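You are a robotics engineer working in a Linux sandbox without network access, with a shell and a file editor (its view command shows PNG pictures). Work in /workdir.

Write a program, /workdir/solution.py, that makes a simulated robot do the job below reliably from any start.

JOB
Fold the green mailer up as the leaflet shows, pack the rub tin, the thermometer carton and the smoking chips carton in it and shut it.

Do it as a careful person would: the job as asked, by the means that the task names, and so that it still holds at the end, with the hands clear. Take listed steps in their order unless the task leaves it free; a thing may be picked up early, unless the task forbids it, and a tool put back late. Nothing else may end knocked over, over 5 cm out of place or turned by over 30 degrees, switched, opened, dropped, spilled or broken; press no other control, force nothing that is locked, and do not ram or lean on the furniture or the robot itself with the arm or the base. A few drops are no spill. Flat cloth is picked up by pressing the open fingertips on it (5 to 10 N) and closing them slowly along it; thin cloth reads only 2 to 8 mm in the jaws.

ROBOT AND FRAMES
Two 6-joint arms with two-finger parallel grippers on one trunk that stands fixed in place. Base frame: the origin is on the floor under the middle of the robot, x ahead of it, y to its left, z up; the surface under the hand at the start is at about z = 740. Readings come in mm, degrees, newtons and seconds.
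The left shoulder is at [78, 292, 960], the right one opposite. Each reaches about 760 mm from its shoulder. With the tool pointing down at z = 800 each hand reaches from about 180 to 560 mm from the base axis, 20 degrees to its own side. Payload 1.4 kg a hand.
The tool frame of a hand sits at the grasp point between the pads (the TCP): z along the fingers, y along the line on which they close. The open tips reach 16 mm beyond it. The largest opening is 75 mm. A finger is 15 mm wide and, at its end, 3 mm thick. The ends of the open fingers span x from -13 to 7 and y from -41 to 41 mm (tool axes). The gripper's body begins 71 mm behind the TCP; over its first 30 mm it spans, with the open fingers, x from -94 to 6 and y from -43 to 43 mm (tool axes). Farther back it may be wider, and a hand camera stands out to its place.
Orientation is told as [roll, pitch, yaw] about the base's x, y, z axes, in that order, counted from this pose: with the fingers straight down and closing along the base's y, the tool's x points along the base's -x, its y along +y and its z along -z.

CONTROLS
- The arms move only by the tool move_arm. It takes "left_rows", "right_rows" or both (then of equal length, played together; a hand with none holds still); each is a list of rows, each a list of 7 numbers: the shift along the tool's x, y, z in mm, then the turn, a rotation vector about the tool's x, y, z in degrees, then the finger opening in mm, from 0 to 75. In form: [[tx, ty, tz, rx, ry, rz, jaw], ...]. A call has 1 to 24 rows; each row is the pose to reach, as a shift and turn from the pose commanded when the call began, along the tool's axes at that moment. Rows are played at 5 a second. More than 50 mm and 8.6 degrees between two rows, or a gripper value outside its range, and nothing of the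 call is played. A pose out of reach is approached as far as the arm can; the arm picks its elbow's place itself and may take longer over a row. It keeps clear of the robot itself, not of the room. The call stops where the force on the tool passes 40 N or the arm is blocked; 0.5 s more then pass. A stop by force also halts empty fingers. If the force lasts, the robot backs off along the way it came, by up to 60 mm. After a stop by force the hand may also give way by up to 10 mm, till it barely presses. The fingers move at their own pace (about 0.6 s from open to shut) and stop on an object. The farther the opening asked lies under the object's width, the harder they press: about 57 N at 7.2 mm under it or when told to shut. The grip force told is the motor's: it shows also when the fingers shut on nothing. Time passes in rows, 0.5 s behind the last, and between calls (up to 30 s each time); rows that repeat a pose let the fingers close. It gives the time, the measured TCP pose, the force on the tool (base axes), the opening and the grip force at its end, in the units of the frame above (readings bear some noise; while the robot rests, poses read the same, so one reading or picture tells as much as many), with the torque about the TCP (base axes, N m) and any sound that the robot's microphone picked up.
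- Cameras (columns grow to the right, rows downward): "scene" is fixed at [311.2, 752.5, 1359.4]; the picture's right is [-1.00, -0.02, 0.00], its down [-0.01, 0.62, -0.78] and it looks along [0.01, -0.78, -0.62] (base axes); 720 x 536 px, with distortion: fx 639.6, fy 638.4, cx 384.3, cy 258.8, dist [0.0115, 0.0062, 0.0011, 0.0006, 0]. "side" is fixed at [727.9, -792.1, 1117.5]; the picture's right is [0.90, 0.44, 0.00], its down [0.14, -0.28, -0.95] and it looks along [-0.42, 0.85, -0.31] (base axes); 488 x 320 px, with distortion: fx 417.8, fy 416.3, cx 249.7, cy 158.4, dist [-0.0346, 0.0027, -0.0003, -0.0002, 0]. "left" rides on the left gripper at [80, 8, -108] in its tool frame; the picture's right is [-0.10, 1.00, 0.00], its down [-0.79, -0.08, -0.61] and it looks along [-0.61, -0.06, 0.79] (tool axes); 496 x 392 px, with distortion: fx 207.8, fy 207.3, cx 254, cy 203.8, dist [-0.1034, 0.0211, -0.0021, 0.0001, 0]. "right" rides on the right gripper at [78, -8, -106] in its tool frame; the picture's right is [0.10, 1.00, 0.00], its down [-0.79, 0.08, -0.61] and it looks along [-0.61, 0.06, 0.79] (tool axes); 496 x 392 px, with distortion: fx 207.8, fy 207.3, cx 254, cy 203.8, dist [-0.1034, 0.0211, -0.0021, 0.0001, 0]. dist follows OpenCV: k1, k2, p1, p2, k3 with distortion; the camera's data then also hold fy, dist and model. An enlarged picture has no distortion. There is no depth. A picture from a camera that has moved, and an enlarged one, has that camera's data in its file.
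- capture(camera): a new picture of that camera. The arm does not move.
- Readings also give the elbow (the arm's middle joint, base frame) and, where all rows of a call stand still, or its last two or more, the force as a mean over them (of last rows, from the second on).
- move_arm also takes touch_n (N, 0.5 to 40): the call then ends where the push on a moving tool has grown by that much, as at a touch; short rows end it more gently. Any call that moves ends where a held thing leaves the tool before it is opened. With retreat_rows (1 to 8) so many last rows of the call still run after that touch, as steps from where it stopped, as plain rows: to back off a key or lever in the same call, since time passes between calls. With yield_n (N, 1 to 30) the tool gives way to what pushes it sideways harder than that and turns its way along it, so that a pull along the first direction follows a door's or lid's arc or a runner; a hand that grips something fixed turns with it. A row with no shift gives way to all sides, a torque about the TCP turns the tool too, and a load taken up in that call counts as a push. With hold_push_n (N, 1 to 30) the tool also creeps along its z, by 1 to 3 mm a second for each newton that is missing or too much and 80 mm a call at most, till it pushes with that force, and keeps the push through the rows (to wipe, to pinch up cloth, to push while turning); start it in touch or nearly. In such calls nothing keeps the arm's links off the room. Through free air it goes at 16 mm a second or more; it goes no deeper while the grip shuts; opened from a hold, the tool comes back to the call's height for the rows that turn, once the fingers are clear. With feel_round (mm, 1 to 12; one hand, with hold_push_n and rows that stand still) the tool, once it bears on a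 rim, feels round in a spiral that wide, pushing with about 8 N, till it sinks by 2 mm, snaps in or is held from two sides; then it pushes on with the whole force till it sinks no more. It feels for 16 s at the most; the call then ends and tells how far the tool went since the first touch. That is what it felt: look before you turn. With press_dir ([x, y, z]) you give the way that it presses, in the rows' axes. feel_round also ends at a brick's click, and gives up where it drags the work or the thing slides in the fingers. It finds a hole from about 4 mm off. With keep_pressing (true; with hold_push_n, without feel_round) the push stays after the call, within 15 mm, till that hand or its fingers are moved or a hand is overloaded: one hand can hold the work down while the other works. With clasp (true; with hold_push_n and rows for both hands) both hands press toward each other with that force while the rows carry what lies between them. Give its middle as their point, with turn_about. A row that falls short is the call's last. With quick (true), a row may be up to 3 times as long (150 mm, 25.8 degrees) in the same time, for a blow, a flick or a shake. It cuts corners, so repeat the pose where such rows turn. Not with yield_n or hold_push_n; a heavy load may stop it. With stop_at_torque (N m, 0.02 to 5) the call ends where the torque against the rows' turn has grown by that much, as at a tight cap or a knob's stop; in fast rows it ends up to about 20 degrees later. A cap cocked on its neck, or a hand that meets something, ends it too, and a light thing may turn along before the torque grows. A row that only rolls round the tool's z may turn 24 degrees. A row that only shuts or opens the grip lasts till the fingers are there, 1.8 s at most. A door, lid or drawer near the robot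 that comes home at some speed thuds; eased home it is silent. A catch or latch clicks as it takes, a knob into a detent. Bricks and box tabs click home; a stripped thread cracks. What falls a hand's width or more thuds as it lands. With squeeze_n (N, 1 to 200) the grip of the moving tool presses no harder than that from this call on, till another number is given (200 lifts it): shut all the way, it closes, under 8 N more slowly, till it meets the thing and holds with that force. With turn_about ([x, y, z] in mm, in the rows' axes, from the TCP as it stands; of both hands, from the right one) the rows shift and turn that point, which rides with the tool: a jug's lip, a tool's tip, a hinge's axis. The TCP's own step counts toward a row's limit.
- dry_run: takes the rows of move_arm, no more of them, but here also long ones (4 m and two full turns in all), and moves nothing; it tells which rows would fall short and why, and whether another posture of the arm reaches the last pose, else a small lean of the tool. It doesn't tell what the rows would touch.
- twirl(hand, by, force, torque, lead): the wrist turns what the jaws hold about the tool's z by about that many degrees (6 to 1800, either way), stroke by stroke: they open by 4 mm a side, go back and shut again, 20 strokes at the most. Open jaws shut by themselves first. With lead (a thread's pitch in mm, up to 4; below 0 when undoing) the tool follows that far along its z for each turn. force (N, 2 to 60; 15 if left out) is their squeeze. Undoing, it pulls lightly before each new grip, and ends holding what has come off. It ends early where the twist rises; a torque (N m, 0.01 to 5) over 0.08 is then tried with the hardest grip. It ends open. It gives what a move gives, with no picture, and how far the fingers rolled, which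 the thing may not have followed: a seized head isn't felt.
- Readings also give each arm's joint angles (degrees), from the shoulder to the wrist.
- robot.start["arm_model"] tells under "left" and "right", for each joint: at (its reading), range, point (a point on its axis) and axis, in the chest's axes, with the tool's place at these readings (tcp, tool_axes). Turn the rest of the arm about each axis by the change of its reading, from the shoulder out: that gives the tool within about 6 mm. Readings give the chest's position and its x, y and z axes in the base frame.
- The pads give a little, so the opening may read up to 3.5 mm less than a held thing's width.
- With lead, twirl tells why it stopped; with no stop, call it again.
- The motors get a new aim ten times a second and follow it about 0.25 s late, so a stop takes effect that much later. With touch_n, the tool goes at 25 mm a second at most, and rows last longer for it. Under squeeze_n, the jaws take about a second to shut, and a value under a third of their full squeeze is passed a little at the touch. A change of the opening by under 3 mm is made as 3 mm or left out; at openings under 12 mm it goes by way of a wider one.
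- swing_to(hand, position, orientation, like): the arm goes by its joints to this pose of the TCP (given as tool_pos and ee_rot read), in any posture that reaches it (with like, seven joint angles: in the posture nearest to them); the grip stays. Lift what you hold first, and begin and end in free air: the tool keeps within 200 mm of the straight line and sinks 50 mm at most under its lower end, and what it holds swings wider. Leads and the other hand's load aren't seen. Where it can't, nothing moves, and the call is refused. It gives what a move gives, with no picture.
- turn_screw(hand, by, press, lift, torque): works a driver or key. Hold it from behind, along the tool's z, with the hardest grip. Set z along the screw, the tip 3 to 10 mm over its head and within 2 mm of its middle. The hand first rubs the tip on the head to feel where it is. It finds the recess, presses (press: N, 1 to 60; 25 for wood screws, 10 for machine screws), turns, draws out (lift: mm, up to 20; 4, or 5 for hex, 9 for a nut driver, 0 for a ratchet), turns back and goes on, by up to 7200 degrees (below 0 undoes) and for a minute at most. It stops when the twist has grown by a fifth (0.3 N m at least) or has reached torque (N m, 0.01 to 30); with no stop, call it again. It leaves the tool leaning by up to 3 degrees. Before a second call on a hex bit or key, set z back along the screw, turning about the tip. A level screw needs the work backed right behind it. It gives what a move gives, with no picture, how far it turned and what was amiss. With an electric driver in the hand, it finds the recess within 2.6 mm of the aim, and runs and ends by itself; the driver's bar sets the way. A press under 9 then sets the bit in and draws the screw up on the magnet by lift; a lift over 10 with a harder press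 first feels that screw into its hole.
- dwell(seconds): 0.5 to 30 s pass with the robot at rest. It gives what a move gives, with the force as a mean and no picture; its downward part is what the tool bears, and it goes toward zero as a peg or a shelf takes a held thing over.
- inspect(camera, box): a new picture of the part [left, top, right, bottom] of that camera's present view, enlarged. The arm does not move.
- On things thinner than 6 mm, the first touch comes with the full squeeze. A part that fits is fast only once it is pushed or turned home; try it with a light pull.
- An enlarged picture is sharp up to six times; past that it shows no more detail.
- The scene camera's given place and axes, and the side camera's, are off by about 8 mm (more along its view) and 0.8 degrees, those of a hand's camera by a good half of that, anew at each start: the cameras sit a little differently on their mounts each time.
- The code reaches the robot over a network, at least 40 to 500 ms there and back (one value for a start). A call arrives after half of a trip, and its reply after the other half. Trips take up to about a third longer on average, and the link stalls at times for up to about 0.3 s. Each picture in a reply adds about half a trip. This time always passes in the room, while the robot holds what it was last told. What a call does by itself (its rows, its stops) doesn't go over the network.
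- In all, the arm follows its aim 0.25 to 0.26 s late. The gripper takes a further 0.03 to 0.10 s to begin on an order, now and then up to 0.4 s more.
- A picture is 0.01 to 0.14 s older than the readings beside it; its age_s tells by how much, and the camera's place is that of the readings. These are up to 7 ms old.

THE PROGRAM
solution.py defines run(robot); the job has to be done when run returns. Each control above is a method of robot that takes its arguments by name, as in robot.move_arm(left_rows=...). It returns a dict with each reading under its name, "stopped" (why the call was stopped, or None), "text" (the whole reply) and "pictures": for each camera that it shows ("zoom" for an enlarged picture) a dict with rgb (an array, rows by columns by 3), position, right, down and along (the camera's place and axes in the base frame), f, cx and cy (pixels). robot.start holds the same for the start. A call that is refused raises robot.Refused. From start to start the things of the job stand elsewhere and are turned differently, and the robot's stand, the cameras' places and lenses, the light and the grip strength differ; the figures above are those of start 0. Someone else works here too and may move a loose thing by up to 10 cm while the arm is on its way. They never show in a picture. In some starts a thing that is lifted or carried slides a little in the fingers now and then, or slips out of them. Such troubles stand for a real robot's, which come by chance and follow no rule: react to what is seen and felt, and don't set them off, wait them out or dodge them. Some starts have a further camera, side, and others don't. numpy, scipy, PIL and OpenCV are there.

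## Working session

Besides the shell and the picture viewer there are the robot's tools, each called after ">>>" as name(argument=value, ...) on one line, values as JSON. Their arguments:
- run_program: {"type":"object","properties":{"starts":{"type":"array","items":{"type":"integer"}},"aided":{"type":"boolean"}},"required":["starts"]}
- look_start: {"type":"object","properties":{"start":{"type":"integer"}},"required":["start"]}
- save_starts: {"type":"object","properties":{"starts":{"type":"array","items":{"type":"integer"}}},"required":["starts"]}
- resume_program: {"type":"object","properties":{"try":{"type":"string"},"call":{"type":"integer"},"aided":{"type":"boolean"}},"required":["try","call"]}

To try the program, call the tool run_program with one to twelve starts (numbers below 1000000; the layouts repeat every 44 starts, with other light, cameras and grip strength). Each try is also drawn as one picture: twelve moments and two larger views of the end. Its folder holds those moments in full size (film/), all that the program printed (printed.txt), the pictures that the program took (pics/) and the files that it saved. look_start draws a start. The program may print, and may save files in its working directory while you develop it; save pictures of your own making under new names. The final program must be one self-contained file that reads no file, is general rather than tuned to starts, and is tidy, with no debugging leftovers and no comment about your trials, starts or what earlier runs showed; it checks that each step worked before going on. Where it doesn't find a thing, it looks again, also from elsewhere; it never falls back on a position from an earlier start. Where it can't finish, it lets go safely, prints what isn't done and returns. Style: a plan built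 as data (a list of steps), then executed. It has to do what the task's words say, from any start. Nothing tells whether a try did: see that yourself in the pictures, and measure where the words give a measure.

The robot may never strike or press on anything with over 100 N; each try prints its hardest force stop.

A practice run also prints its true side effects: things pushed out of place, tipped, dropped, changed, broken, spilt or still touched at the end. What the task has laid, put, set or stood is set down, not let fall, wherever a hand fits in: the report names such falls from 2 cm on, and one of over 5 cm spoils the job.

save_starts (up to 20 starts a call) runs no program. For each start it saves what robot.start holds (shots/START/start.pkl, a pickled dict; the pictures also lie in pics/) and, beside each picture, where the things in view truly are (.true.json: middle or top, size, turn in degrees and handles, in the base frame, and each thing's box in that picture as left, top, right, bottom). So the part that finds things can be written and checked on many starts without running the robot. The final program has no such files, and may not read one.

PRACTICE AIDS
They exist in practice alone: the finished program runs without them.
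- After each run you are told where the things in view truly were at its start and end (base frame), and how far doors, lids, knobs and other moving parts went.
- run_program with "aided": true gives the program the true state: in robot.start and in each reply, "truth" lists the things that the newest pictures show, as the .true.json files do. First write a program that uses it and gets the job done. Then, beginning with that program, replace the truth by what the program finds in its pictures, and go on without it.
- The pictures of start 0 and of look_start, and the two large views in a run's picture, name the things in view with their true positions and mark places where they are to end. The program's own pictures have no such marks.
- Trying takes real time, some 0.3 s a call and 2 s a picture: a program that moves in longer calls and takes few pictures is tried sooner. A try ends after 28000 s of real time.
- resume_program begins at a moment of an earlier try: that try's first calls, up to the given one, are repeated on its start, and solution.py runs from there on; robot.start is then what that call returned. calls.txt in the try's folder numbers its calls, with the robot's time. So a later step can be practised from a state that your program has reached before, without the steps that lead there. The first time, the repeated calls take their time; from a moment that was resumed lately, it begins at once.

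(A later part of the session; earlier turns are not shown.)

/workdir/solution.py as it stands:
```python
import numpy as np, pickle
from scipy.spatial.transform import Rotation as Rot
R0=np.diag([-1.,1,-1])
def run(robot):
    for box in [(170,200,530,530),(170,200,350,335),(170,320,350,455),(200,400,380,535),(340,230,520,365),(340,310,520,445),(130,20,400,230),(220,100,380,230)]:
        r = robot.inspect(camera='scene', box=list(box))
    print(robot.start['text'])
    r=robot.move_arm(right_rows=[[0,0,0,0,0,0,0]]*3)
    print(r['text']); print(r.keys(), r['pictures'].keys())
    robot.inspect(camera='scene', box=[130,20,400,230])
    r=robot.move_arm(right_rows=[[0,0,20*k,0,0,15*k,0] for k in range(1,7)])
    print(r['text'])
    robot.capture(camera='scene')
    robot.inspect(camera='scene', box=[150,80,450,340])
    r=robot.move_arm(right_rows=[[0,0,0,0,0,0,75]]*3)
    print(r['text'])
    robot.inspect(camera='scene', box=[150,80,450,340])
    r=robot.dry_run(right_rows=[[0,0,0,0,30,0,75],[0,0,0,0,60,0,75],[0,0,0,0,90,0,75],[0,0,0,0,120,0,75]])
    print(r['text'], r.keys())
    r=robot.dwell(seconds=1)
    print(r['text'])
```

View /workdir/v/a.png

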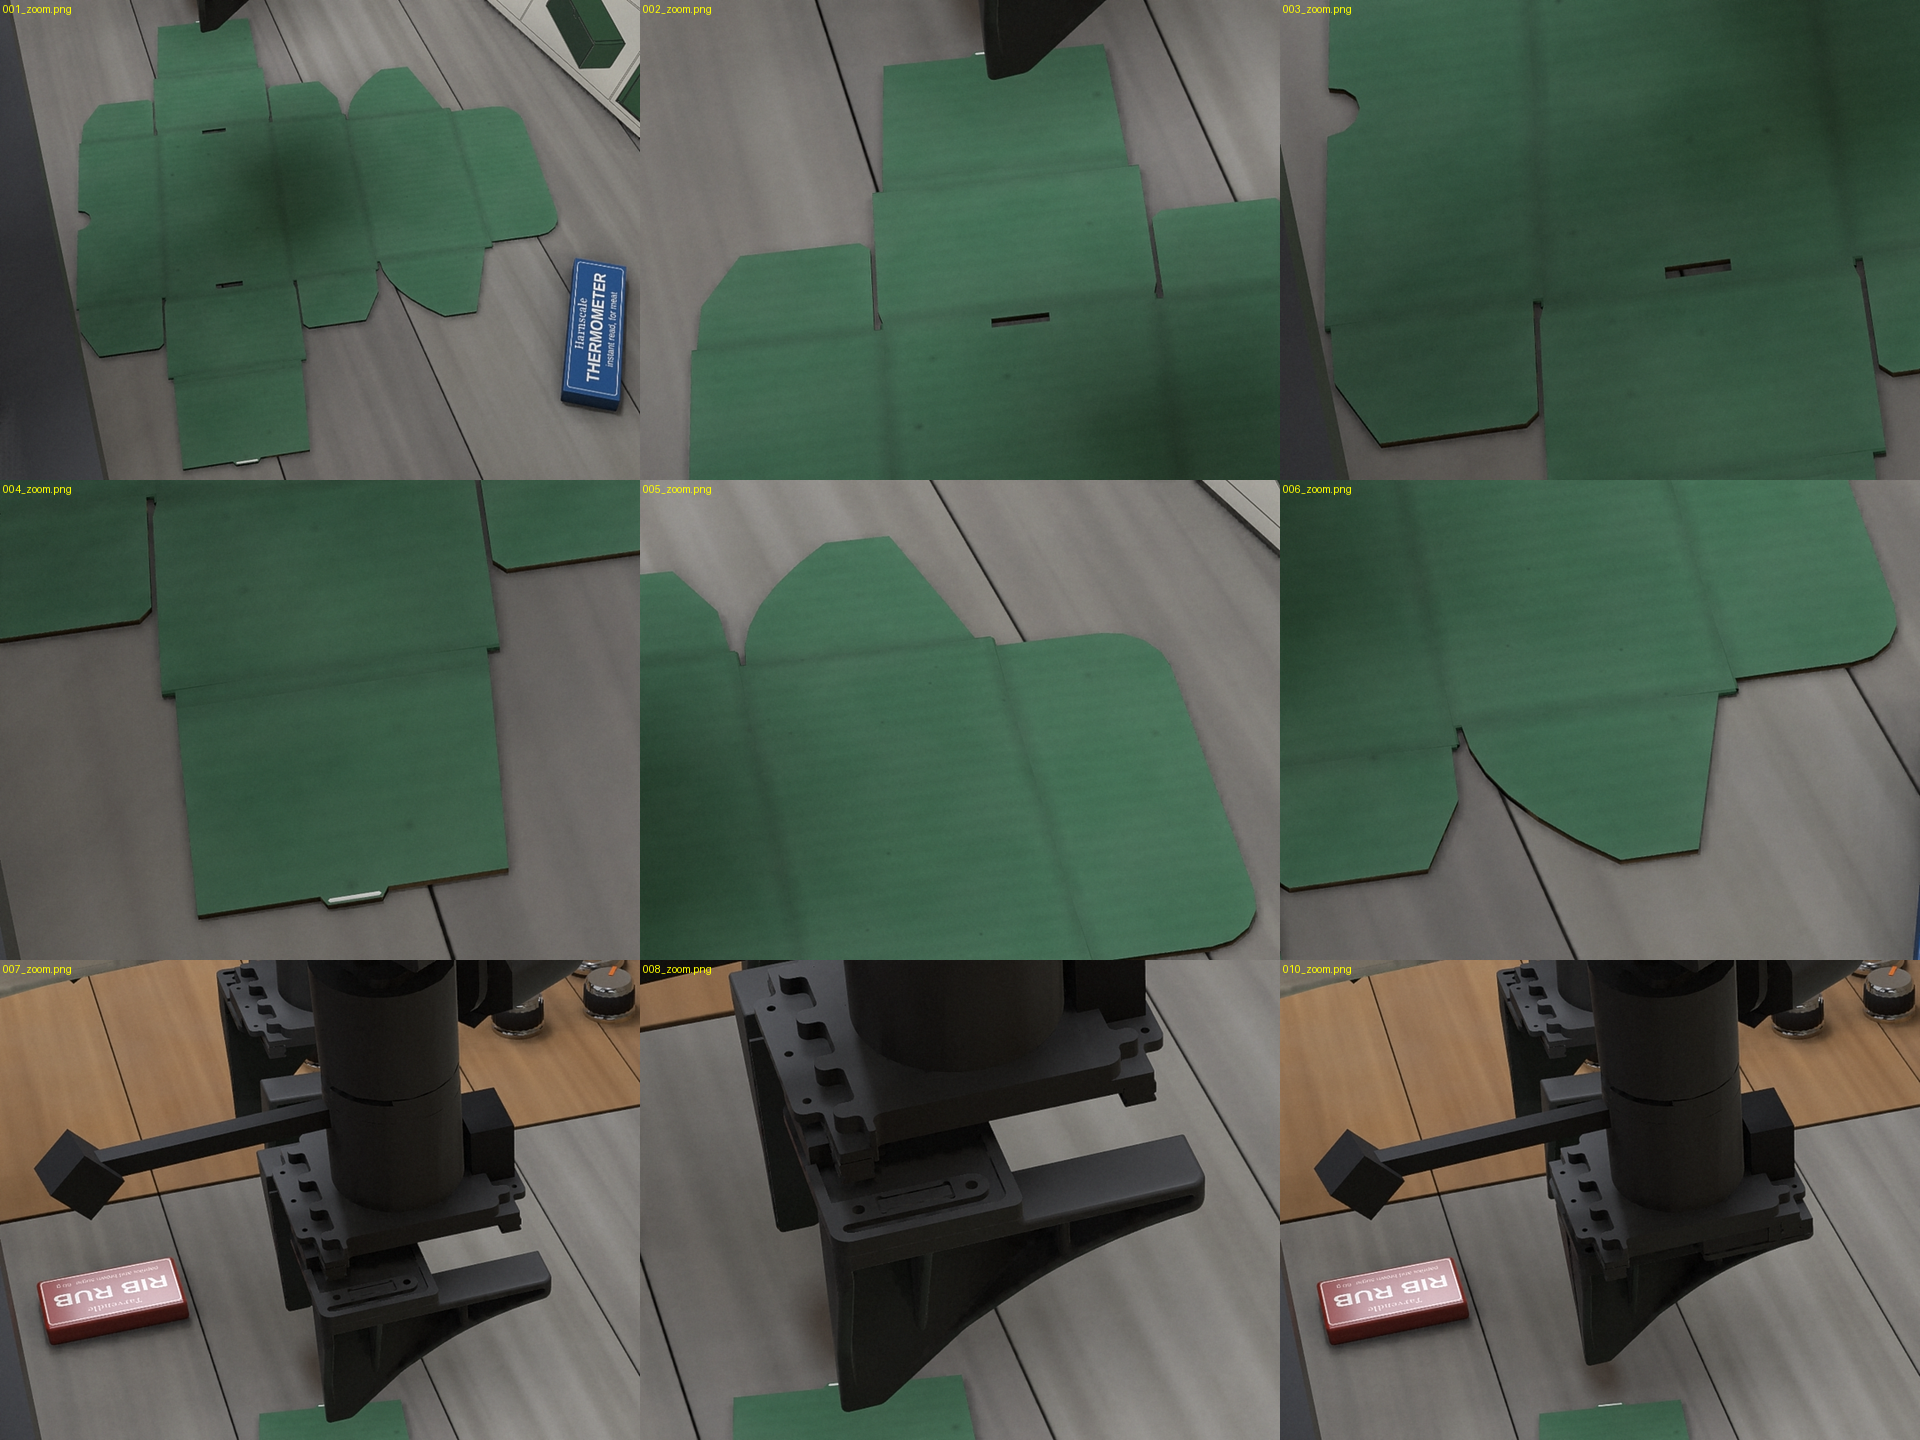

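```bash
cd /workdir; cat > util.py <<'E'
import json, numpy as np, cv2, pickle, glob
from PIL import Image
def loadpic(path):
    path=path.replace('.png','').replace('.json','')
    d=json.load(open(path+'.json'))
    for k in ('position','right','down','along','dist'):
        if k in d: d[k]=np.array(d[k],float)
    d['rgb']=np.array(Image.open(path+'.png').convert('RGB'))
    return d
def camK(p):
    return np.array([[p['f'],0,p['cx']],[0,p.get('fy',p['f']),p['cy']],[0,0,1.]]), np.array(p.get('dist',np.zeros(5)),float)
def camT(p):
    R=np.stack([p['right'],p['down'],p['along']],1); u,_,vt=np.linalg.svd(R)
    T=np.eye(4); T[:3,:3]=u@vt; T[:3,3]=p['position']; return T
def proj(p,P,T=None):
    T=camT(p) if T is None else T
    K,d=camK(p); Q=(np.asarray(P,float).reshape(-1,3)-T[:3,3])@T[:3,:3]
    x,y=Q[:,0]/Q[:,2],Q[:,1]/Q[:,2]; r2=x*x+y*y
    k=1+d[0]*r2+d[1]*r2*r2+d[4]*r2**3
    xd=x*k+2*d[2]*x*y+d[3]*(r2+2*x*x); yd=y*k+d[2]*(r2+2*y*y)+2*d[3]*x*y
    return np.stack([K[0,0]*xd+K[0,2],K[1,1]*yd+K[1,2]],1)
def truth(s):
    th={}
    for f in glob.glob(f'shots/{s}/pics/*.true.json'):
        for t in json.load(open(f))['things']: th[t['name']]=t
    return th
E
cat > tmp3.py <<'E'
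from util import *
from scipy.optimize import least_squares
from scipy.spatial.transform import Rotation as Rot
p=loadpic('runs/005_start6/pics/001_zoom')
yaw=np.radians(-100.2); R=np.array([[np.cos(yaw),-np.sin(yaw),0],[np.sin(yaw),np.cos(yaw),0],[0,0,1]]); c=np.array([299,-128,740.])
S=3
xs=np.arange(-270,270,1/S); ys=np.arange(310,-140,-1/S)
X,Y=np.meshgrid(xs,ys); P=np.stack([X.ravel(),Y.ravel(),np.full(X.size,3.)],1)@R.T+c
uv=proj(p,P).astype(np.float32).reshape(*X.shape,2)
im=cv2.remap(p['rgb'],uv[...,0],uv[...,1],cv2.INTER_CUBIC)
im=np.clip(im*1.6,0,255).astype(np.uint8)
for x in range(-260,270,20):
    cv2.line(im,(int((x+270)*S),0),(int((x+270)*S),8),(255,255,0)); cv2.putText(im,str(x),(int((x+270)*S)-12,22),0,.4,(255,255,0))
for y in range(-120,310,20):
    cv2.line(im,(0,int((310-y)*S)),(8,int((310-y)*S)),(255,255,0)); cv2.putText(im,str(y),(10,int((310-y)*S)+4),0,.4,(255,255,0))
Image.fromarray(im).save('v/a.png')
E
python3 tmp3.py
```

```text
(no output)
```

View /workdir/v/a.png

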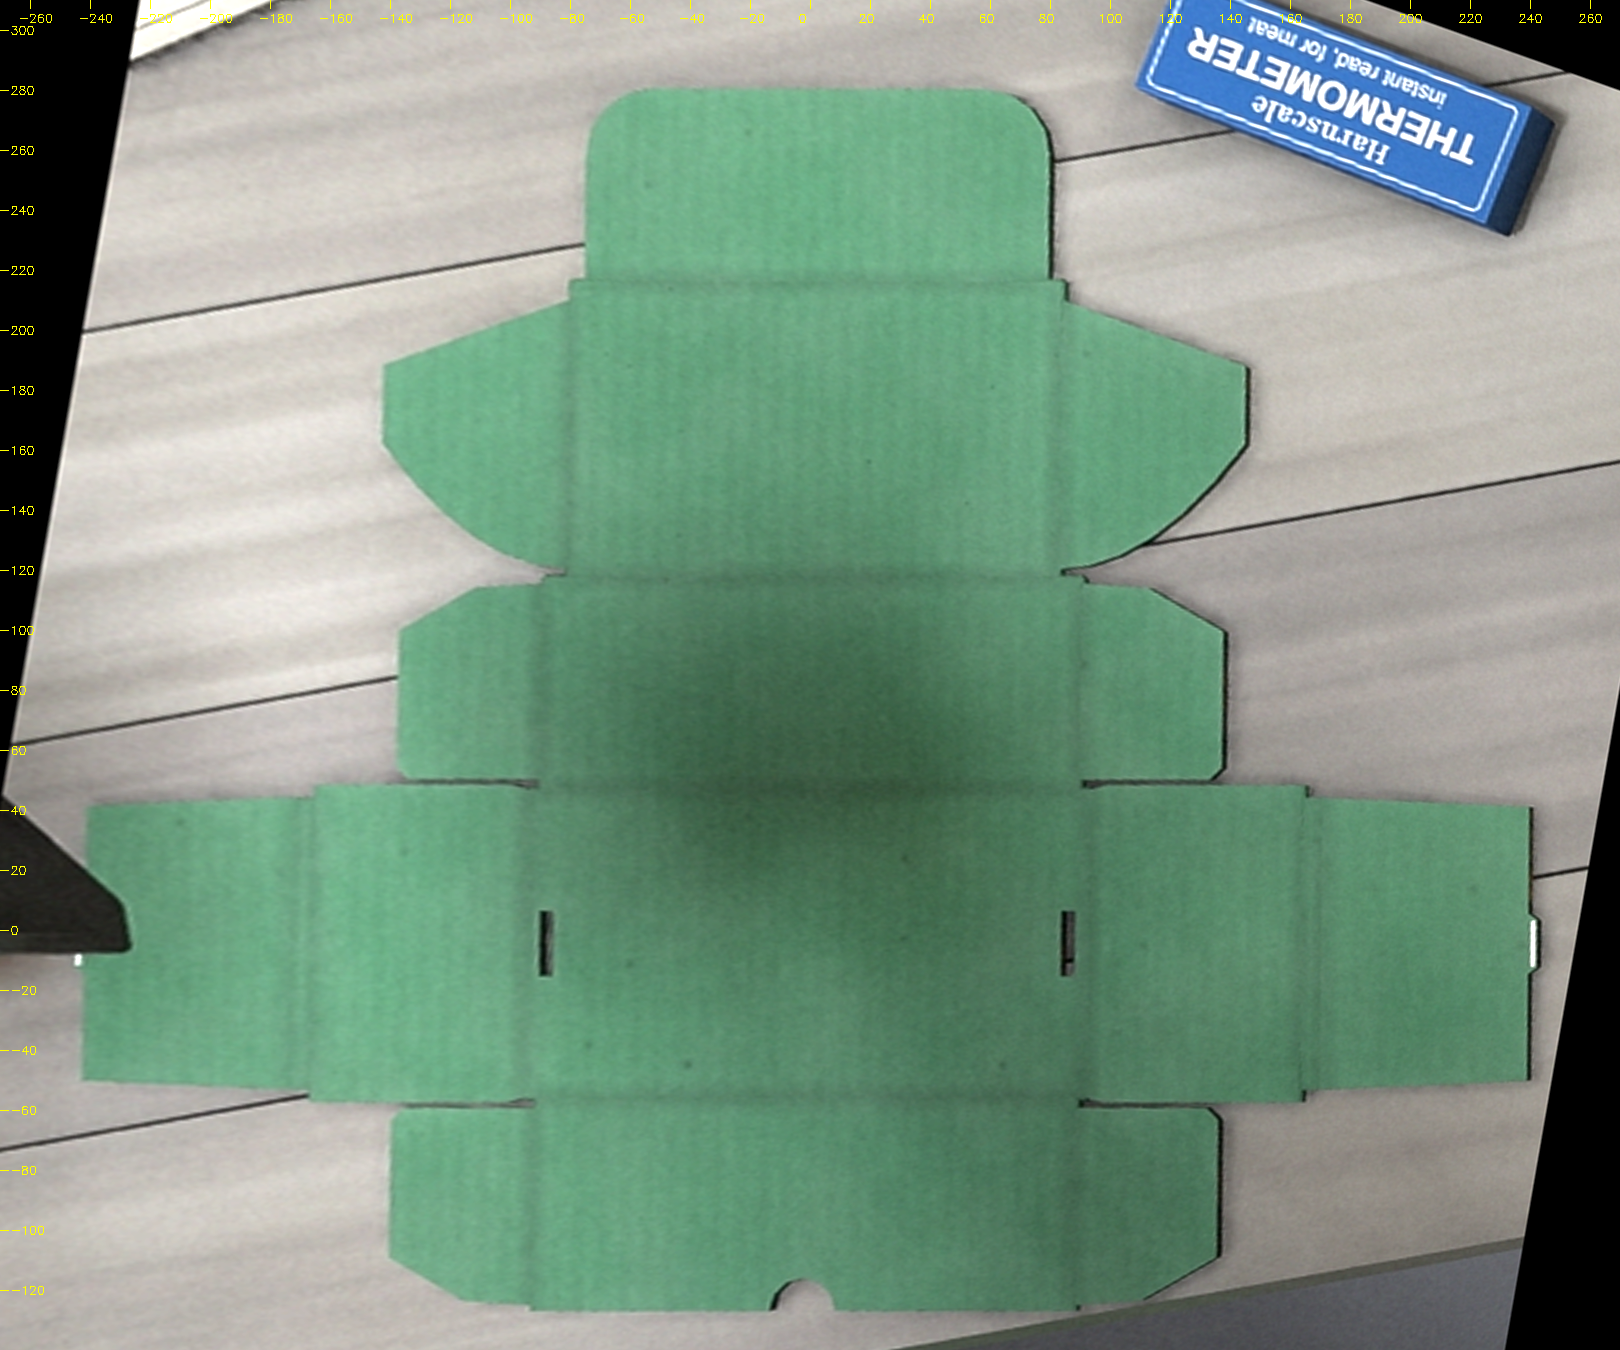

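```bash
cd /workdir; cat > tmp4.py <<'E'
import numpy as np
from scipy.optimize import least_squares
pairs={'tuckroot':((1050,279),(585,279)),'tuckmid':((1049,150),(588,148)),'tuckend':((990,90),(648,89)),'lidc':((1064,280),(570,281)),'wing0':((1066,300),(569,301)),'wing1':((1245,366),(383,366)),'wing2':((1245,443),(382,442)),
'wing2b':((1196,502),(431,502)),'wing2c':((1145,543),(484,543)),'wing2d':((1104,562),(525,562)),
'wing3':((1062,570),(566,572)),'bw':((1086,576),(545,576)),'be0':((1088,582),(541,583)),'be1':((1150,588),(476,587)),'be2':((1224,630),(400,629)),'be3':((1223,768),(397,768)),'be4':((1211,779),(408,779)),
'ow1':((1306,786),(314,785)),'ow2':((1303,1101),(309,1101)),'iw0':((1310,797),(311,797)),'iw1':((1530,807),(88,806)),'iw2':((1528,1080),(82,1079)),
'fe4':((1207,1107),(404,1107)),'fe3':((1218,1119),(392,1119)),'fe2':((1217,1257),(389,1257)),'fe1':((1143,1299),(464,1299)),'fw':((1078,1309),(530,1310)),'notch':((835,1310),(772,1310)),'slot1':((1061,911),(553,911)),'slot2':((1075,975),(539,975))}
mirror=[('be1','fe1'),('be2','fe2'),('be3','fe3'),('be4','fe4'),('ow1','ow2'),('iw1','iw2')]
def H(h,p):
    p=np.array([(p[0]-807)/3,(944-p[1])/3]); w=1+h[6]*p[0]*1e-3+h[7]*p[1]*1e-3
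    return np.array([(1+h[0])*p[0]+h[1]*p[1]+h[2],h[3]*p[0]+(1+h[4])*p[1]+h[5]])/w
def res(h):
    r=[]
    for k,(a,b) in pairs.items():
        a,b=H(h,a),H(h,b); r+=[a[0]+b[0],a[1]-b[1]]
    for k,l in mirror:
        for s in (0,1):
            a,b=H(h,pairs[k][s]),H(h,pairs[l][s]); r+=[a[0]-b[0],a[1]+b[1]]
    r+=[H(h,(810,790))[1]-51.5,H(h,(810,1099))[1]+51.5,H(h,(810,579))[1]-122.5,H(h,(810,286))[1]-222.2]
    r+=[H(h,(1088,944))[0]-93.2,H(h,(1301,944))[0]-164.3,H(h,(1321,944))[0]-171.2,H(h,(524,944))[0]+93.2,H(h,(306,944))[0]+167.7]
    return r
s=least_squares(res,np.zeros(8)); print(s.x,np.round(s.fun[-9:],1),np.std(s.fun))
for k,(a,b) in pairs.items():
    a,b=H(s.x,a),H(s.x,b); print(k,round((a[0]-b[0])/2,1),round((a[1]+b[1])/2,1))
print(H(s.x,(803,1279)),H(s.x,(1538,921)),H(s.x,(1530,914)))
E
python3 tmp4.py
```

```text
[-8.42992557e-04 -1.36266181e-02 -3.91740819e-01  2.05822705e-04
  8.82153609e-03 -3.65131726e-01 -4.85154841e-03 -1.99584162e-02] [-0.  -0.9  0.2 -0.3  0.  -0.  -0.3 -1.4  0.6] 0.43753621470209647
tuckroot 77.8 224.3
tuckmid 77.2 268.4
tuckend 57.3 288.6
lidc 82.6 223.7
wing0 83.1 217.0
wing1 144.1 194.8
wing2 144.2 168.8
wing2b 127.8 148.7
wing2c 110.4 134.8
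wing2d 96.7 128.4
wing3 82.8 125.4
bw 90.3 123.7
be0 91.3 121.5
be1 112.5 119.8
be2 137.5 105.6
be3 137.7 58.9
be4 133.9 55.2
ow1 165.4 53.0
ow2 165.4 -53.1
iw0 166.5 49.1
iw1 240.4 45.9
iw2 240.6 -45.9
fe4 133.6 -55.1
fe3 137.4 -59.1
fe2 137.6 -105.4
fe1 112.8 -119.5
fw 91.0 -123.0
notch 10.5 -123.1
slot1 84.6 10.7
slot2 89.2 -10.8
[  -0.20185995 -112.76509648] [243.28988053   7.42923818] [240.59816432   9.78608217]
```

```bash
cd /workdir; mkdir -p src exp
cat > exp/base.py <<'E'
import numpy as np, pickle, time, cv2
from scipy.spatial.transform import Rotation as Rot
np.set_printoptions(precision=1,suppress=True,linewidth=200)
R0=np.diag([-1.,1,-1])
def pose(p,R):
    T=np.eye(4); T[:3,:3]=R; T[:3,3]=p; return T
def rot(ax,deg):
    v={'x':(1,0,0),'y':(0,1,0),'z':(0,0,1)}[ax] if isinstance(ax,str) else np.array(ax)/np.linalg.norm(ax)
    return Rot.from_rotvec(np.array(v,float)*np.radians(deg)).as_matrix()
def rpy(r,p,y): return rot('z',y)@rot('y',p)@rot('x',r)@R0
def read_pose(r,s): return pose(r[s+'_tool_pos'],rpy(*r[s+'_ee_rot']))
def rv(R): return np.degrees(Rot.from_matrix(R).as_rotvec())
def interp(A,B,t):
    return pose(A[:3,3]*(1-t)+B[:3,3]*t, A[:3,:3]@Rot.from_rotvec(np.radians(rv(A[:3,:3].T@B[:3,:3]))*t).as_matrix())
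class Bot:
    def __init__(s,robot):
        s.r=robot; s.last=robot.start; s.log=[]
        s.cmd={h:read_pose(robot.start,h) for h in ('left','right')}
        s.jaw={h:(0 if robot.start[h+'_width']<1 else min(75,robot.start[h+'_width'])) for h in ('left','right')}
    def meas(s,h): return read_pose(s.last,h)
    def rows(s,paths,**kw):
        n=len(next(iter(paths.values())))
        for i in range(0,n,24):
            a={}
            for h,p in paths.items():
                inv=np.linalg.inv(s.cmd[h])
                a[h+'_rows']=[[*map(float,(inv@T)[:3,3]),*map(float,rv((inv@T)[:3,:3])),float(j)] for T,j in p[i:i+24]]
            s.last=s.r.move_arm(**a,**kw)
            if s.last['stopped']:
                print('STOP',s.last['stopped'])
                for h in paths: s.cmd[h]=s.meas(h); s.jaw[h]=paths[h][i:i+24][-1][1]
                return s.last
            for h,p in paths.items(): s.cmd[h],s.jaw[h]=p[i:i+24][-1]
        return s.last
    def path(s,h,way,step=30,turn=7,jaw=None,n=None):
        out=[]; A=s.cmd[h]; j=s.jaw[h] if jaw is None else jaw
        for B in way:
            k=n or max(1,int(np.ceil(max(np.linalg.norm(A[:3,3]-B[:3,3])/step,np.linalg.norm(rv(A[:3,:3].T@B[:3,:3]))/turn))))
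            out+=[(interp(A,B,(i+1)/k),j) for i in range(k)]; A=B
        return out
    def go(s,left=None,right=None,step=30,turn=7,jaw=None,hold=0,**kw):
        ps={h:s.path(h,w if isinstance(w,list) else [w],step,turn,jaw) for h,w in (('left',left),('right',right)) if w is not None}
        n=max(map(len,ps.values()))+hold
        for h in ps: ps[h]+= [ps[h][-1]]*(n-len(ps[h]))
        return s.rows(ps,**kw)
    def show(s,h,tag=''):
        M=s.meas(h); C=s.cmd[h]
        print(tag,h,'t',s.last['time'],'pos',M[:3,3],'err',M[:3,3]-C[:3,3],rv(M[:3,:3]@C[:3,:3].T),'F',s.last.get(h+'_mean force',s.last[h+'_wrist_force']),'q',s.last[h+'_joint angles'],'w',s.last[h+'_width'])
    def angles(s,r=None,tag=''):
        r=r or s.last
        th=r.get('truth',[]); th=th['things'] if isinstance(th,dict) else th
        o=[]
        for t in th:
            if t['name']=='green mailer': o.insert(0,f"M{t['centre']} y{t['yaw']} t{t['tilt']}")
            elif 'now' in t and abs(t['now'])>0.5: o.append(f"{t['name'][13:]}={t['now']}")
        print(tag,'; '.join(o))
    def snap(s,cam,tag='',box=None):
        r=s.r.capture(camera=cam) if box is None else s.r.inspect(camera=cam,box=list(box))
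        s.angles(r,tag); return r
def strip(r): return {k:v for k,v in r.items() if k not in('pictures',)}
E
cat > mk.sh <<'E'
#!/bin/bash
cat "$@" > solution.py; python3 -m py_compile solution.py
E
chmod +x mk.sh
cat > exp/e1.py <<'E'
def run(robot):
    b=Bot(robot); data=[]
    rng=np.random.default_rng(int(robot.start['left_tool_pos'][0]*10))
    c=np.array([t for t in (robot.start['truth']['things'] if isinstance(robot.start['truth'],dict) else robot.start['truth']) if t['name']=='green mailer'][0]['centre'])
    for h,o,sg in (('right','left',-1),('left','right',1)):
        b.go(**{o:pose([300,-sg*380,1020],rpy(0,0,0))})
        for k in range(22):
            p=np.array([c[0]+rng.uniform(-30,140),c[1]+sg*rng.uniform(-60,130),rng.uniform(790,900)])
            T=pose(p,rpy(rng.uniform(-25,25),rng.uniform(-20,25),rng.uniform(-60,60)-sg*15))
            if robot.dry_run(**{h+'_rows':[[*map(float,(np.linalg.inv(b.cmd[h])@T)[:3,3]),*map(float,rv(b.cmd[h][:3,:3].T@T[:3,:3])),75]]})['text'].count('short') and k==0: pass
            b.go(**{h:T},hold=2)
            b.show(h)
            r=robot.capture(camera=h)
            if k==0: print(r.keys())
            data.append(dict(h=h,cmd=b.cmd[h],r=strip(b.last),pic=r['pictures'][h]))
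        b.go(**{h:pose([300,sg*250,1020],rpy(0,0,0))})
    pickle.dump((strip(robot.start),data),open('cal.pkl','wb'))
E
./mk.sh exp/base.py exp/e1.py
```

```text
(no output)
```

>>> run_program(starts=[16,60], aided=true)

```text
start 16: the program ran to its end; ended at 107 s after 136 calls; force stops 0; side effects: none; picture: runs/006_start16/film.png
truly, at the start (base frame, mm): green mailer middle [384.0, 6.0, 741.0], turned -92.0 degrees; rub tin middle [377.0, 312.0, 748.0], turned 58.0 degrees; green mailer inside top [388.0, 6.0, 743.0], turned -92.0 degrees; thermometer carton middle [599.0, -280.0, 748.0], turned 98.0 degrees; smoking chips carton middle [612.0, 310.0, 748.0], turned -140.0 degrees; green mailer left wall top middle [391.0, 174.0, 741.0], turned to -0.0 degrees (shut 90.0, open 0.0); green mailer left outer wall middle [389.0, 135.0, 741.0], turned to -0.0 degrees (shut 90.0, open 0.0); green mailer left inner wall middle [393.0, 212.0, 741.0], turned to -0.0 degrees (shut 90.0, open 0.0); green mailer left front ear middle [303.0, 123.0, 741.0], turned to -0.0 degrees (shut 90.0, open 0.0); green mailer right front ear middle [294.0, -103.0, 741.0], turned to -0.0 degrees (shut 90.0, open 0.0); green mailer left back ear middle [474.0, 116.0, 741.0], turned to 0.0 degrees (shut 90.0, open 0.0); green mailer front wall middle [297.0, 10.0, 741.0], turned to 0.0 degrees (shut 90.0, open 0.0); green mailer right outer wall middle [379.0, -122.0, 741.0], turned to -0.0 degrees (shut 90.0, open 0.0); green mailer right wall top middle [377.0, -161.0, 741.0], turned to -0.0 degrees (shut 90.0, open 0.0); green mailer back wall middle [471.0, 3.0, 741.0], turned to -0.0 degrees (shut 90.0, open 0.0); green mailer right inner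 wall middle [376.0, -199.0, 741.0], turned to -0.0 degrees (shut 90.0, open 0.0)
truly, at the end (base frame, mm): green mailer middle [338.0, -16.0, 742.0], turned -83.0 degrees; rub tin middle [377.0, 312.0, 748.0], turned 58.0 degrees; green mailer inside top [342.0, -15.0, 743.0], turned -83.0 degrees; thermometer carton middle [599.0, -280.0, 748.0], turned 98.0 degrees; smoking chips carton middle [612.0, 310.0, 748.0], turned -140.0 degrees; green mailer left front ear middle [240.0, 86.0, 742.0], turned to 0.0 degrees (shut 90.0, open 0.0); green mailer left inner wall middle [314.0, 188.0, 742.0], turned to -0.0 degrees (shut 90.0, open 0.0); green mailer left wall top middle [318.0, 151.0, 742.0], turned to 0.0 degrees (shut 90.0, open 0.0); green mailer left outer wall middle [323.0, 112.0, 742.0], turned to -0.0 degrees (shut 90.0, open 0.0); green mailer front wall middle [251.0, -26.0, 742.0], turned to 0.0 degrees (shut 90.0, open 0.0); green mailer left back ear middle [410.0, 106.0, 742.0], turned to 0.0 degrees (shut 90.0, open 0.0); green mailer back wall middle [424.0, -6.0, 742.0], turned to -0.0 degrees (shut 90.0, open 0.0); green mailer right front ear middle [266.0, -138.0, 742.0], turned to 0.0 degrees (shut 90.0, open 0.0); green mailer left lid wing middle [496.0, 111.0, 742.0], turned to 0.0 degrees (shut 90.0, open 0.0); green mailer right outer wall middle [352.0, -144.0, 742.0], turned to -0.0 degrees (shut 90.0, open 0.0); green mailer lid middle [509.0, 4.0, 742.0], turned to -0.0 degrees (shut 90.0, open 0.0)
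truly, parts that move: green mailer left wall top turns from 90 (shut) to 0 (open) degrees: -0 at the start, -0 to 0.1 on the way, 0 at the end; green mailer left outer wall turns from 90 (shut) to 0 (open) degrees: -0 at the start, -0 to -0 on the way, -0 at the end; green mailer left inner wall turns from 90 (shut) to 0 (open) degrees: -0 at the start, -0 to -0 on the way, -0 at the end; green mailer left front ear turns from 90 (shut) to 0 (open) degrees: -0 at the start, -0 to -0 on the way, 0 at the end; green mailer right front ear turns from 90 (shut) to 0 (open) degrees: -0 at the start, -0 to -0 on the way, 0 at the end; green mailer left back ear turns from 90 (shut) to 0 (open) degrees: 0 at the start, 0 to 0 on the way, 0 at the end; green mailer front wall turns from 90 (shut) to 0 (open) degrees: 0 at the start, 0 to 0 on the way, 0 at the end; green mailer right outer wall turns from 90 (shut) to 0 (open) degrees: -0 at the start, -0 to -0 on the way, -0 at the end
  3.5 17.7] F [0.91, -0.33, -0.56] q [46.1, 25.1, 0.0, 91.6, 57.4, 89.5, 11.4] w 75.0
 left t 72.0 pos [425.1  24.2 868.6] err [-57.7   2.5  40.7] [-2.8  2.7 17.1] F [-1.01, -0.04, 0.86] q [29.2, 31.5, 0.0, 93.6, 30.0, 74.4, 25.4] w 75.0
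 left t 74.8 pos [327.1  66.6 882. ] err [-71.3 -26.6  38.7] [-2.8  2.7 16.8] F [3.2, -1.41, -0.57] q [24.3, 17.7, 0.0, 114.2, 39.2, 66.8, 68.1] w 75.0
 left t 76.8 pos [321.7  97.  896.2] err [-81.1 -23.6  38.8] [-3.3  3.  17.4] F [-3.13, 1.79, -0.17] q [25.4, 26.2, 0.0, 95.3, 66.2, 78.2, 58.7] w 75.0
 left t 78.5 pos [377.   23.  851.3] err [-59.2  -6.4  43.8] [-3.6  2.1 16.7] F [-0.9, 0.6, -0.2] q [30.3, 58.7, 0.0, 52.9, 87.4, 77.3, 79.2] w 75.0
 left t 79.7 pos [377.   26.5 850.5] err [-103.7  -73.2   30.3] [15.6  4.8 94.9] F [-1.8, -0.1, -1.0] q [30.3, 59.5, 0.0, 51.6, 87.7, 77.8, 72.6] w 75.0
 left t 80.6 pos [381.2  24.9 850.3] err [-60.6  62.2 -36.5] [18.1 25.  68.8] F [0.0, 0.4, -0.3] q [30.5, 59.6, 0.0, 50.9, 87.4, 78.7, 74.0] w 75.0
 left t 81.6 pos [382.6  24.9 851.1] err [ 19.8  60.7 -47. ] [-6.4  4.5 37.1] F [-8.7, 4.8, 0.0] q [30.4, 59.9, 0.0, 50.0, 88.1, 78.7, 74.7] w 75.0
 left t 84.4 pos [476.4  93.8 797.4] err [ -9.4 128.5 -63.3] [-5.4  4.6 37.4] F [3.39, -1.56, -0.91] q [18.8, 41.7, 0.0, 93.4, 24.2, 78.4, 39.1] w 75.0
 left t 87.4 pos [423.2 150.8 819.2] err [-50.5 108.5 -65.7] [-6.7  4.4 37.8] F [-5.24, 2.73, 0.12] q [24.5, 56.5, 0.0, 61.3, 74.1, 95.2, -0.2] w 75.0
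 left t 90.2 pos [309.8 162.1 804. ] err [-80.7  42.8 -64.6] [-5.8  4.7 36.8] F [2.9, -0.76, -1.18] q [17.0, 47.4, 0.0, 92.0, 68.8, 78.6, 37.9] w 75.0
 left t 92.5 pos [463.  119.8 831.6] err [-22.2 124.9 -58.7] [-6.8  3.3 36.5] F [-2.73, 0.32, 0.86] q [12.6, 68.4, 0.0, 40.2, 87.3, 71.2, 55.3] w 75.0
 left t 94.5 pos [420.9 108.7 772.7] err [-31.1  96.7 -52.4] [-6.   5.6 38. ] F [2.71, 1.41, 3.13] q [11.8, 51.4, 0.0, 89.7, 40.4, 59.2, 48.6] w 75.0
 left t 96.9 pos [409.6  65.  833.6] err [  0.8  84.5 -57.5] [-6.2  4.7 37. ] F [2.79, -1.01, -0.49] q [28.2, 25.7, 0.0, 110.4, 20.1, 87.6, 52.2] w 75.0
 left t 99.3 pos [306.7 170.9 763. ] err [-93.4  37.1 -66.4] [-5.8  4.3 36.9] F [1.88, -0.94, -1.07] q [18.1, 18.1, 0.0, 142.6, 7.3, 88.1, 69.7] w 75.0
 left t 101.7 pos [456.9 135.1 779.8] err [-58.5 146.4 -71.1] [-7.3  1.  41.7] F [0.4, 0.6, 0.0] q [16.2, 77.8, 0.0, 30.7, 88.8, 83.3, 40.5] w 75.0
 left t 104.7 pos [301.7 102.1 764.9] err [-55.8  13.1 -51.7] [-9.7 -3.8 41.9] F [5.34, 2.49, 13.79] q [41.1, 40.1, 0.0, 104.1, 42.2, 95.6, 8.1] w 74.3

start 60: the program ran to its end; ended at 159 s after 136 calls; force stops 0; side effects: none; picture: runs/006_start60/film.png
truly, at the start (base frame, mm): green mailer middle [384.0, 6.0, 741.0], turned -92.0 degrees; rub tin middle [377.0, 312.0, 748.0], turned 58.0 degrees; green mailer inside top [388.0, 6.0, 743.0], turned -92.0 degrees; thermometer carton middle [599.0, -280.0, 748.0], turned 98.0 degrees; smoking chips carton middle [612.0, 310.0, 748.0], turned -140.0 degrees; green mailer left wall top middle [391.0, 174.0, 741.0], turned to -0.0 degrees (shut 90.0, open 0.0); green mailer left inner wall middle [393.0, 212.0, 741.0], turned to -0.0 degrees (shut 90.0, open 0.0); green mailer left outer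 wall middle [389.0, 135.0, 741.0], turned to -0.0 degrees (shut 90.0, open 0.0); green mailer left front ear middle [303.0, 123.0, 741.0], turned to -0.0 degrees (shut 90.0, open 0.0); green mailer right front ear middle [294.0, -103.0, 741.0], turned to -0.0 degrees (shut 90.0, open 0.0); green mailer left back ear middle [474.0, 116.0, 741.0], turned to 0.0 degrees (shut 90.0, open 0.0); green mailer front wall middle [297.0, 10.0, 741.0], turned to 0.0 degrees (shut 90.0, open 0.0); green mailer right outer wall middle [379.0, -122.0, 741.0], turned to -0.0 degrees (shut 90.0, open 0.0); green mailer right wall top middle [377.0, -161.0, 741.0], turned to -0.0 degrees (shut 90.0, open 0.0); green mailer right inner wall middle [376.0, -199.0, 741.0], turned to -0.0 degrees (shut 90.0, open 0.0); green mailer back wall middle [471.0, 3.0, 741.0], turned to -0.0 degrees (shut 90.0, open 0.0)
truly, at the end (base frame, mm): green mailer middle [384.0, 6.0, 742.0], turned -92.0 degrees; rub tin middle [377.0, 312.0, 748.0], turned 58.0 degrees; green mailer inside top [388.0, 6.0, 743.0], turned -92.0 degrees; thermometer carton middle [599.0, -280.0, 748.0], turned 98.0 degrees; smoking chips carton middle [612.0, 310.0, 748.0], turned -140.0 degrees; green mailer left front ear middle [303.0, 122.0, 742.0], turned to 0.0 degrees (shut 90.0, open 0.0); green mailer front wall middle [298.0, 10.0, 742.0], turned to 0.0 degrees (shut 90.0, open 0.0); green mailer right front ear middle [294.0, -103.0, 742.0], turned to 0.0 degrees (shut 90.0, open 0.0); green mailer left outer wall middle [390.0, 135.0, 742.0], turned to 0.0 degrees (shut 90.0, open 0.0); green mailer left wall top middle [391.0, 174.0, 742.0], turned to -0.0 degrees (shut 90.0, open 0.0); green mailer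 left inner wall middle [393.0, 212.0, 742.0], turned to -0.0 degrees (shut 90.0, open 0.0); green mailer right wall top middle [377.0, -161.0, 742.0], turned to 0.0 degrees (shut 90.0, open 0.0); green mailer right outer wall middle [379.0, -123.0, 742.0], turned to 0.0 degrees (shut 90.0, open 0.0); green mailer right inner wall middle [376.0, -199.0, 742.0], turned to -0.0 degrees (shut 90.0, open 0.0); green mailer left back ear middle [474.0, 115.0, 742.0], turned to 0.0 degrees (shut 90.0, open 0.0); green mailer back wall middle [471.0, 3.0, 742.0], turned to -0.0 degrees (shut 90.0, open 0.0)
truly, parts that move: green mailer left wall top turns from 90 (shut) to 0 (open) degrees: -0 at the start, -0 to -0 on the way, -0 at the end; green mailer left inner wall turns from 90 (shut) to 0 (open) degrees: -0 at the start, -0 to -0 on the way, -0 at the end; green mailer left outer wall turns from 90 (shut) to 0 (open) degrees: -0 at the start, -0 to -0 on the way, 0 at the end; green mailer left front ear turns from 90 (shut) to 0 (open) degrees: -0 at the start, -0 to -0 on the way, 0 at the end; green mailer right front ear turns from 90 (shut) to 0 (open) degrees: -0 at the start, -0 to -0 on the way, 0 at the end; green mailer left back ear turns from 90 (shut) to 0 (open) degrees: 0 at the start, 0 to 0 on the way, 0 at the end; green mailer front wall turns from 90 (shut) to 0 (open) degrees: 0 at the start, 0 to 0 on the way, 0 at the end; green mailer right outer wall turns from 90 (shut) to 0 (open) degrees: -0 at the start, -0 to -0 on the way, 0 at the end
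5.7, 45.6] w 74.9
 left t 105.0 pos [449.1  13.5 877.3] err [-58.6  -8.7  -6. ] [ 2.4 -9.5 -2.7] F [5.4, -5.3, 0.6] q [35.7, 65.7, 0.0, 25.9, 88.4, 100.8, 57.4] w 74.9
 left t 107.8 pos [378.8  51.4 855.4] err [-55.5  -4.1 -22.6] [ 2.1 -9.  -2.1] F [1.18, -0.95, -1.07] q [39.0, 50.4, 0.0, 61.9, 77.9, 104.6, 53.8] w 74.9
 left t 111.1 pos [390.5  36.5 838. ] err [-46.9  -5.4 -14.2] [ 1.3 -9.9 -1.8] F [2.35, -2.23, -0.63] q [43.6, 31.8, 0.0, 97.3, 33.1, 108.9, 24.0] w 74.9
 left t 114.5 pos [395.3 -52.4 777.5] err [-41.1  -3.2 -13.1] [  0.9 -10.   -2.1] F [-3.38, 5.86, 0.67] q [54.5, 64.2, 0.0, 55.2, 54.2, 115.2, 3.9] w 74.9
 left t 119.2 pos [346.6 105.6 811.9] err [-39.6  -5.3 -21.3] [  1.6 -10.   -2.7] F [0.71, -1.12, -0.2] q [35.0, 24.4, 0.0, 113.8, 36.6, 105.9, 72.7] w 74.9
 left t 122.2 pos [453.   43.9 825.3] err [-68.1   4.3  -4. ] [  1.4 -12.4   2.7] F [1.0, -0.3, 0.2] q [33.8, 74.3, 0.0, 22.0, 89.2, 102.1, 43.2] w 74.9
 left t 124.5 pos [453.1  43.9 827. ] err [-61.3  10.2  -1.4] [  3.2 -17.8  19.8] F [-5.8, 3.8, 0.3] q [34.0, 73.7, 0.0, 22.8, 87.6, 100.7, 32.7] w 74.9
 left t 127.5 pos [426.1  70.5 785.1] err [-64.5   3.2  -7.7] [  2.6 -17.8  18.9] F [-1.09, 0.65, 0.41] q [33.0, 39.7, 0.0, 96.3, 29.5, 102.8, 44.0] w 74.9
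 left t 130.7 pos [363.3 -45.2 772.3] err [-26.4 -25.6 -37.4] [  2.8 -17.6  19.1] F [-2.98, 4.99, 0.6] q [55.6, 67.3, 0.0, 49.8, 75.4, 123.4, 88.2] w 74.9
 left t 134.4 pos [310.8  39.  828.4] err [-77.1 -38.8 -44.3] [  3.2 -17.7  19.4] F [1.49, -3.62, -0.47] q [52.9, 19.7, 0.0, 119.1, 21.0, 111.1, 24.7] w 74.9
 left t 137.6 pos [343.7 -59.4 764.3] err [-20.1 -32.5 -44.6] [  3.1 -17.9  18.9] F [-1.01, 2.39, 2.08] q [55.4, 37.3, 0.0, 115.1, -6.7, 110.7, 45.6] w 74.9
 left t 140.8 pos [397.5  28.7 775.7] err [-48.7 -11.4 -19.1] [  2.5 -17.7  19.1] F [-3.26, 2.85, 0.67] q [46.8, 46.2, 0.0, 89.5, 34.2, 119.4, 32.9] w 74.9
 left t 144.4 pos [356.8  10.5 849.8] err [-68.8 -24.3 -34.1] [  3.5 -17.7  19.3] F [0.8, -1.09, -1.07] q [47.9, 27.1, 0.0, 101.8, 30.0, 96.9, -8.5] w 74.9
 left t 148.6 pos [421.9 -10.8 868.3] err [-61.6  -5.1 -12.2] [  2.7 -17.9  18.8] F [-1.02, 0.7, 0.06] q [42.1, 41.9, 0.0, 72.3, 51.7, 105.6, 50.8] w 74.9
 left t 152.3 pos [353.3  34.2 836. ] err [-73.  -24.5 -32.6] [  2.9 -17.3  19.5] F [2.28, -2.6, -0.35] q [50.4, 26.7, 0.0, 107.7, 26.0, 111.0, 4.3] w 74.9
 left t 155.7 pos [278.3  80.7 803. ] err [-84.2 -47.  -49.3] [  2.9 -17.7  19.1] F [-0.71, 2.41, 0.52] q [56.3, 35.1, 0.0, 105.1, 50.3, 122.0, 48.8] w 74.9
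```

```bash
cd /workdir; ls runs runs/006*
```

```text
runs:
004_start26
005_start6
006_start16
006_start60

runs/006_start16:
cal.pkl
calls.txt
film
film.png
pics
printed.txt
solution.py

runs/006_start60:
cal.pkl
calls.txt
film
film.png
pics
printed.txt
solution.py
```

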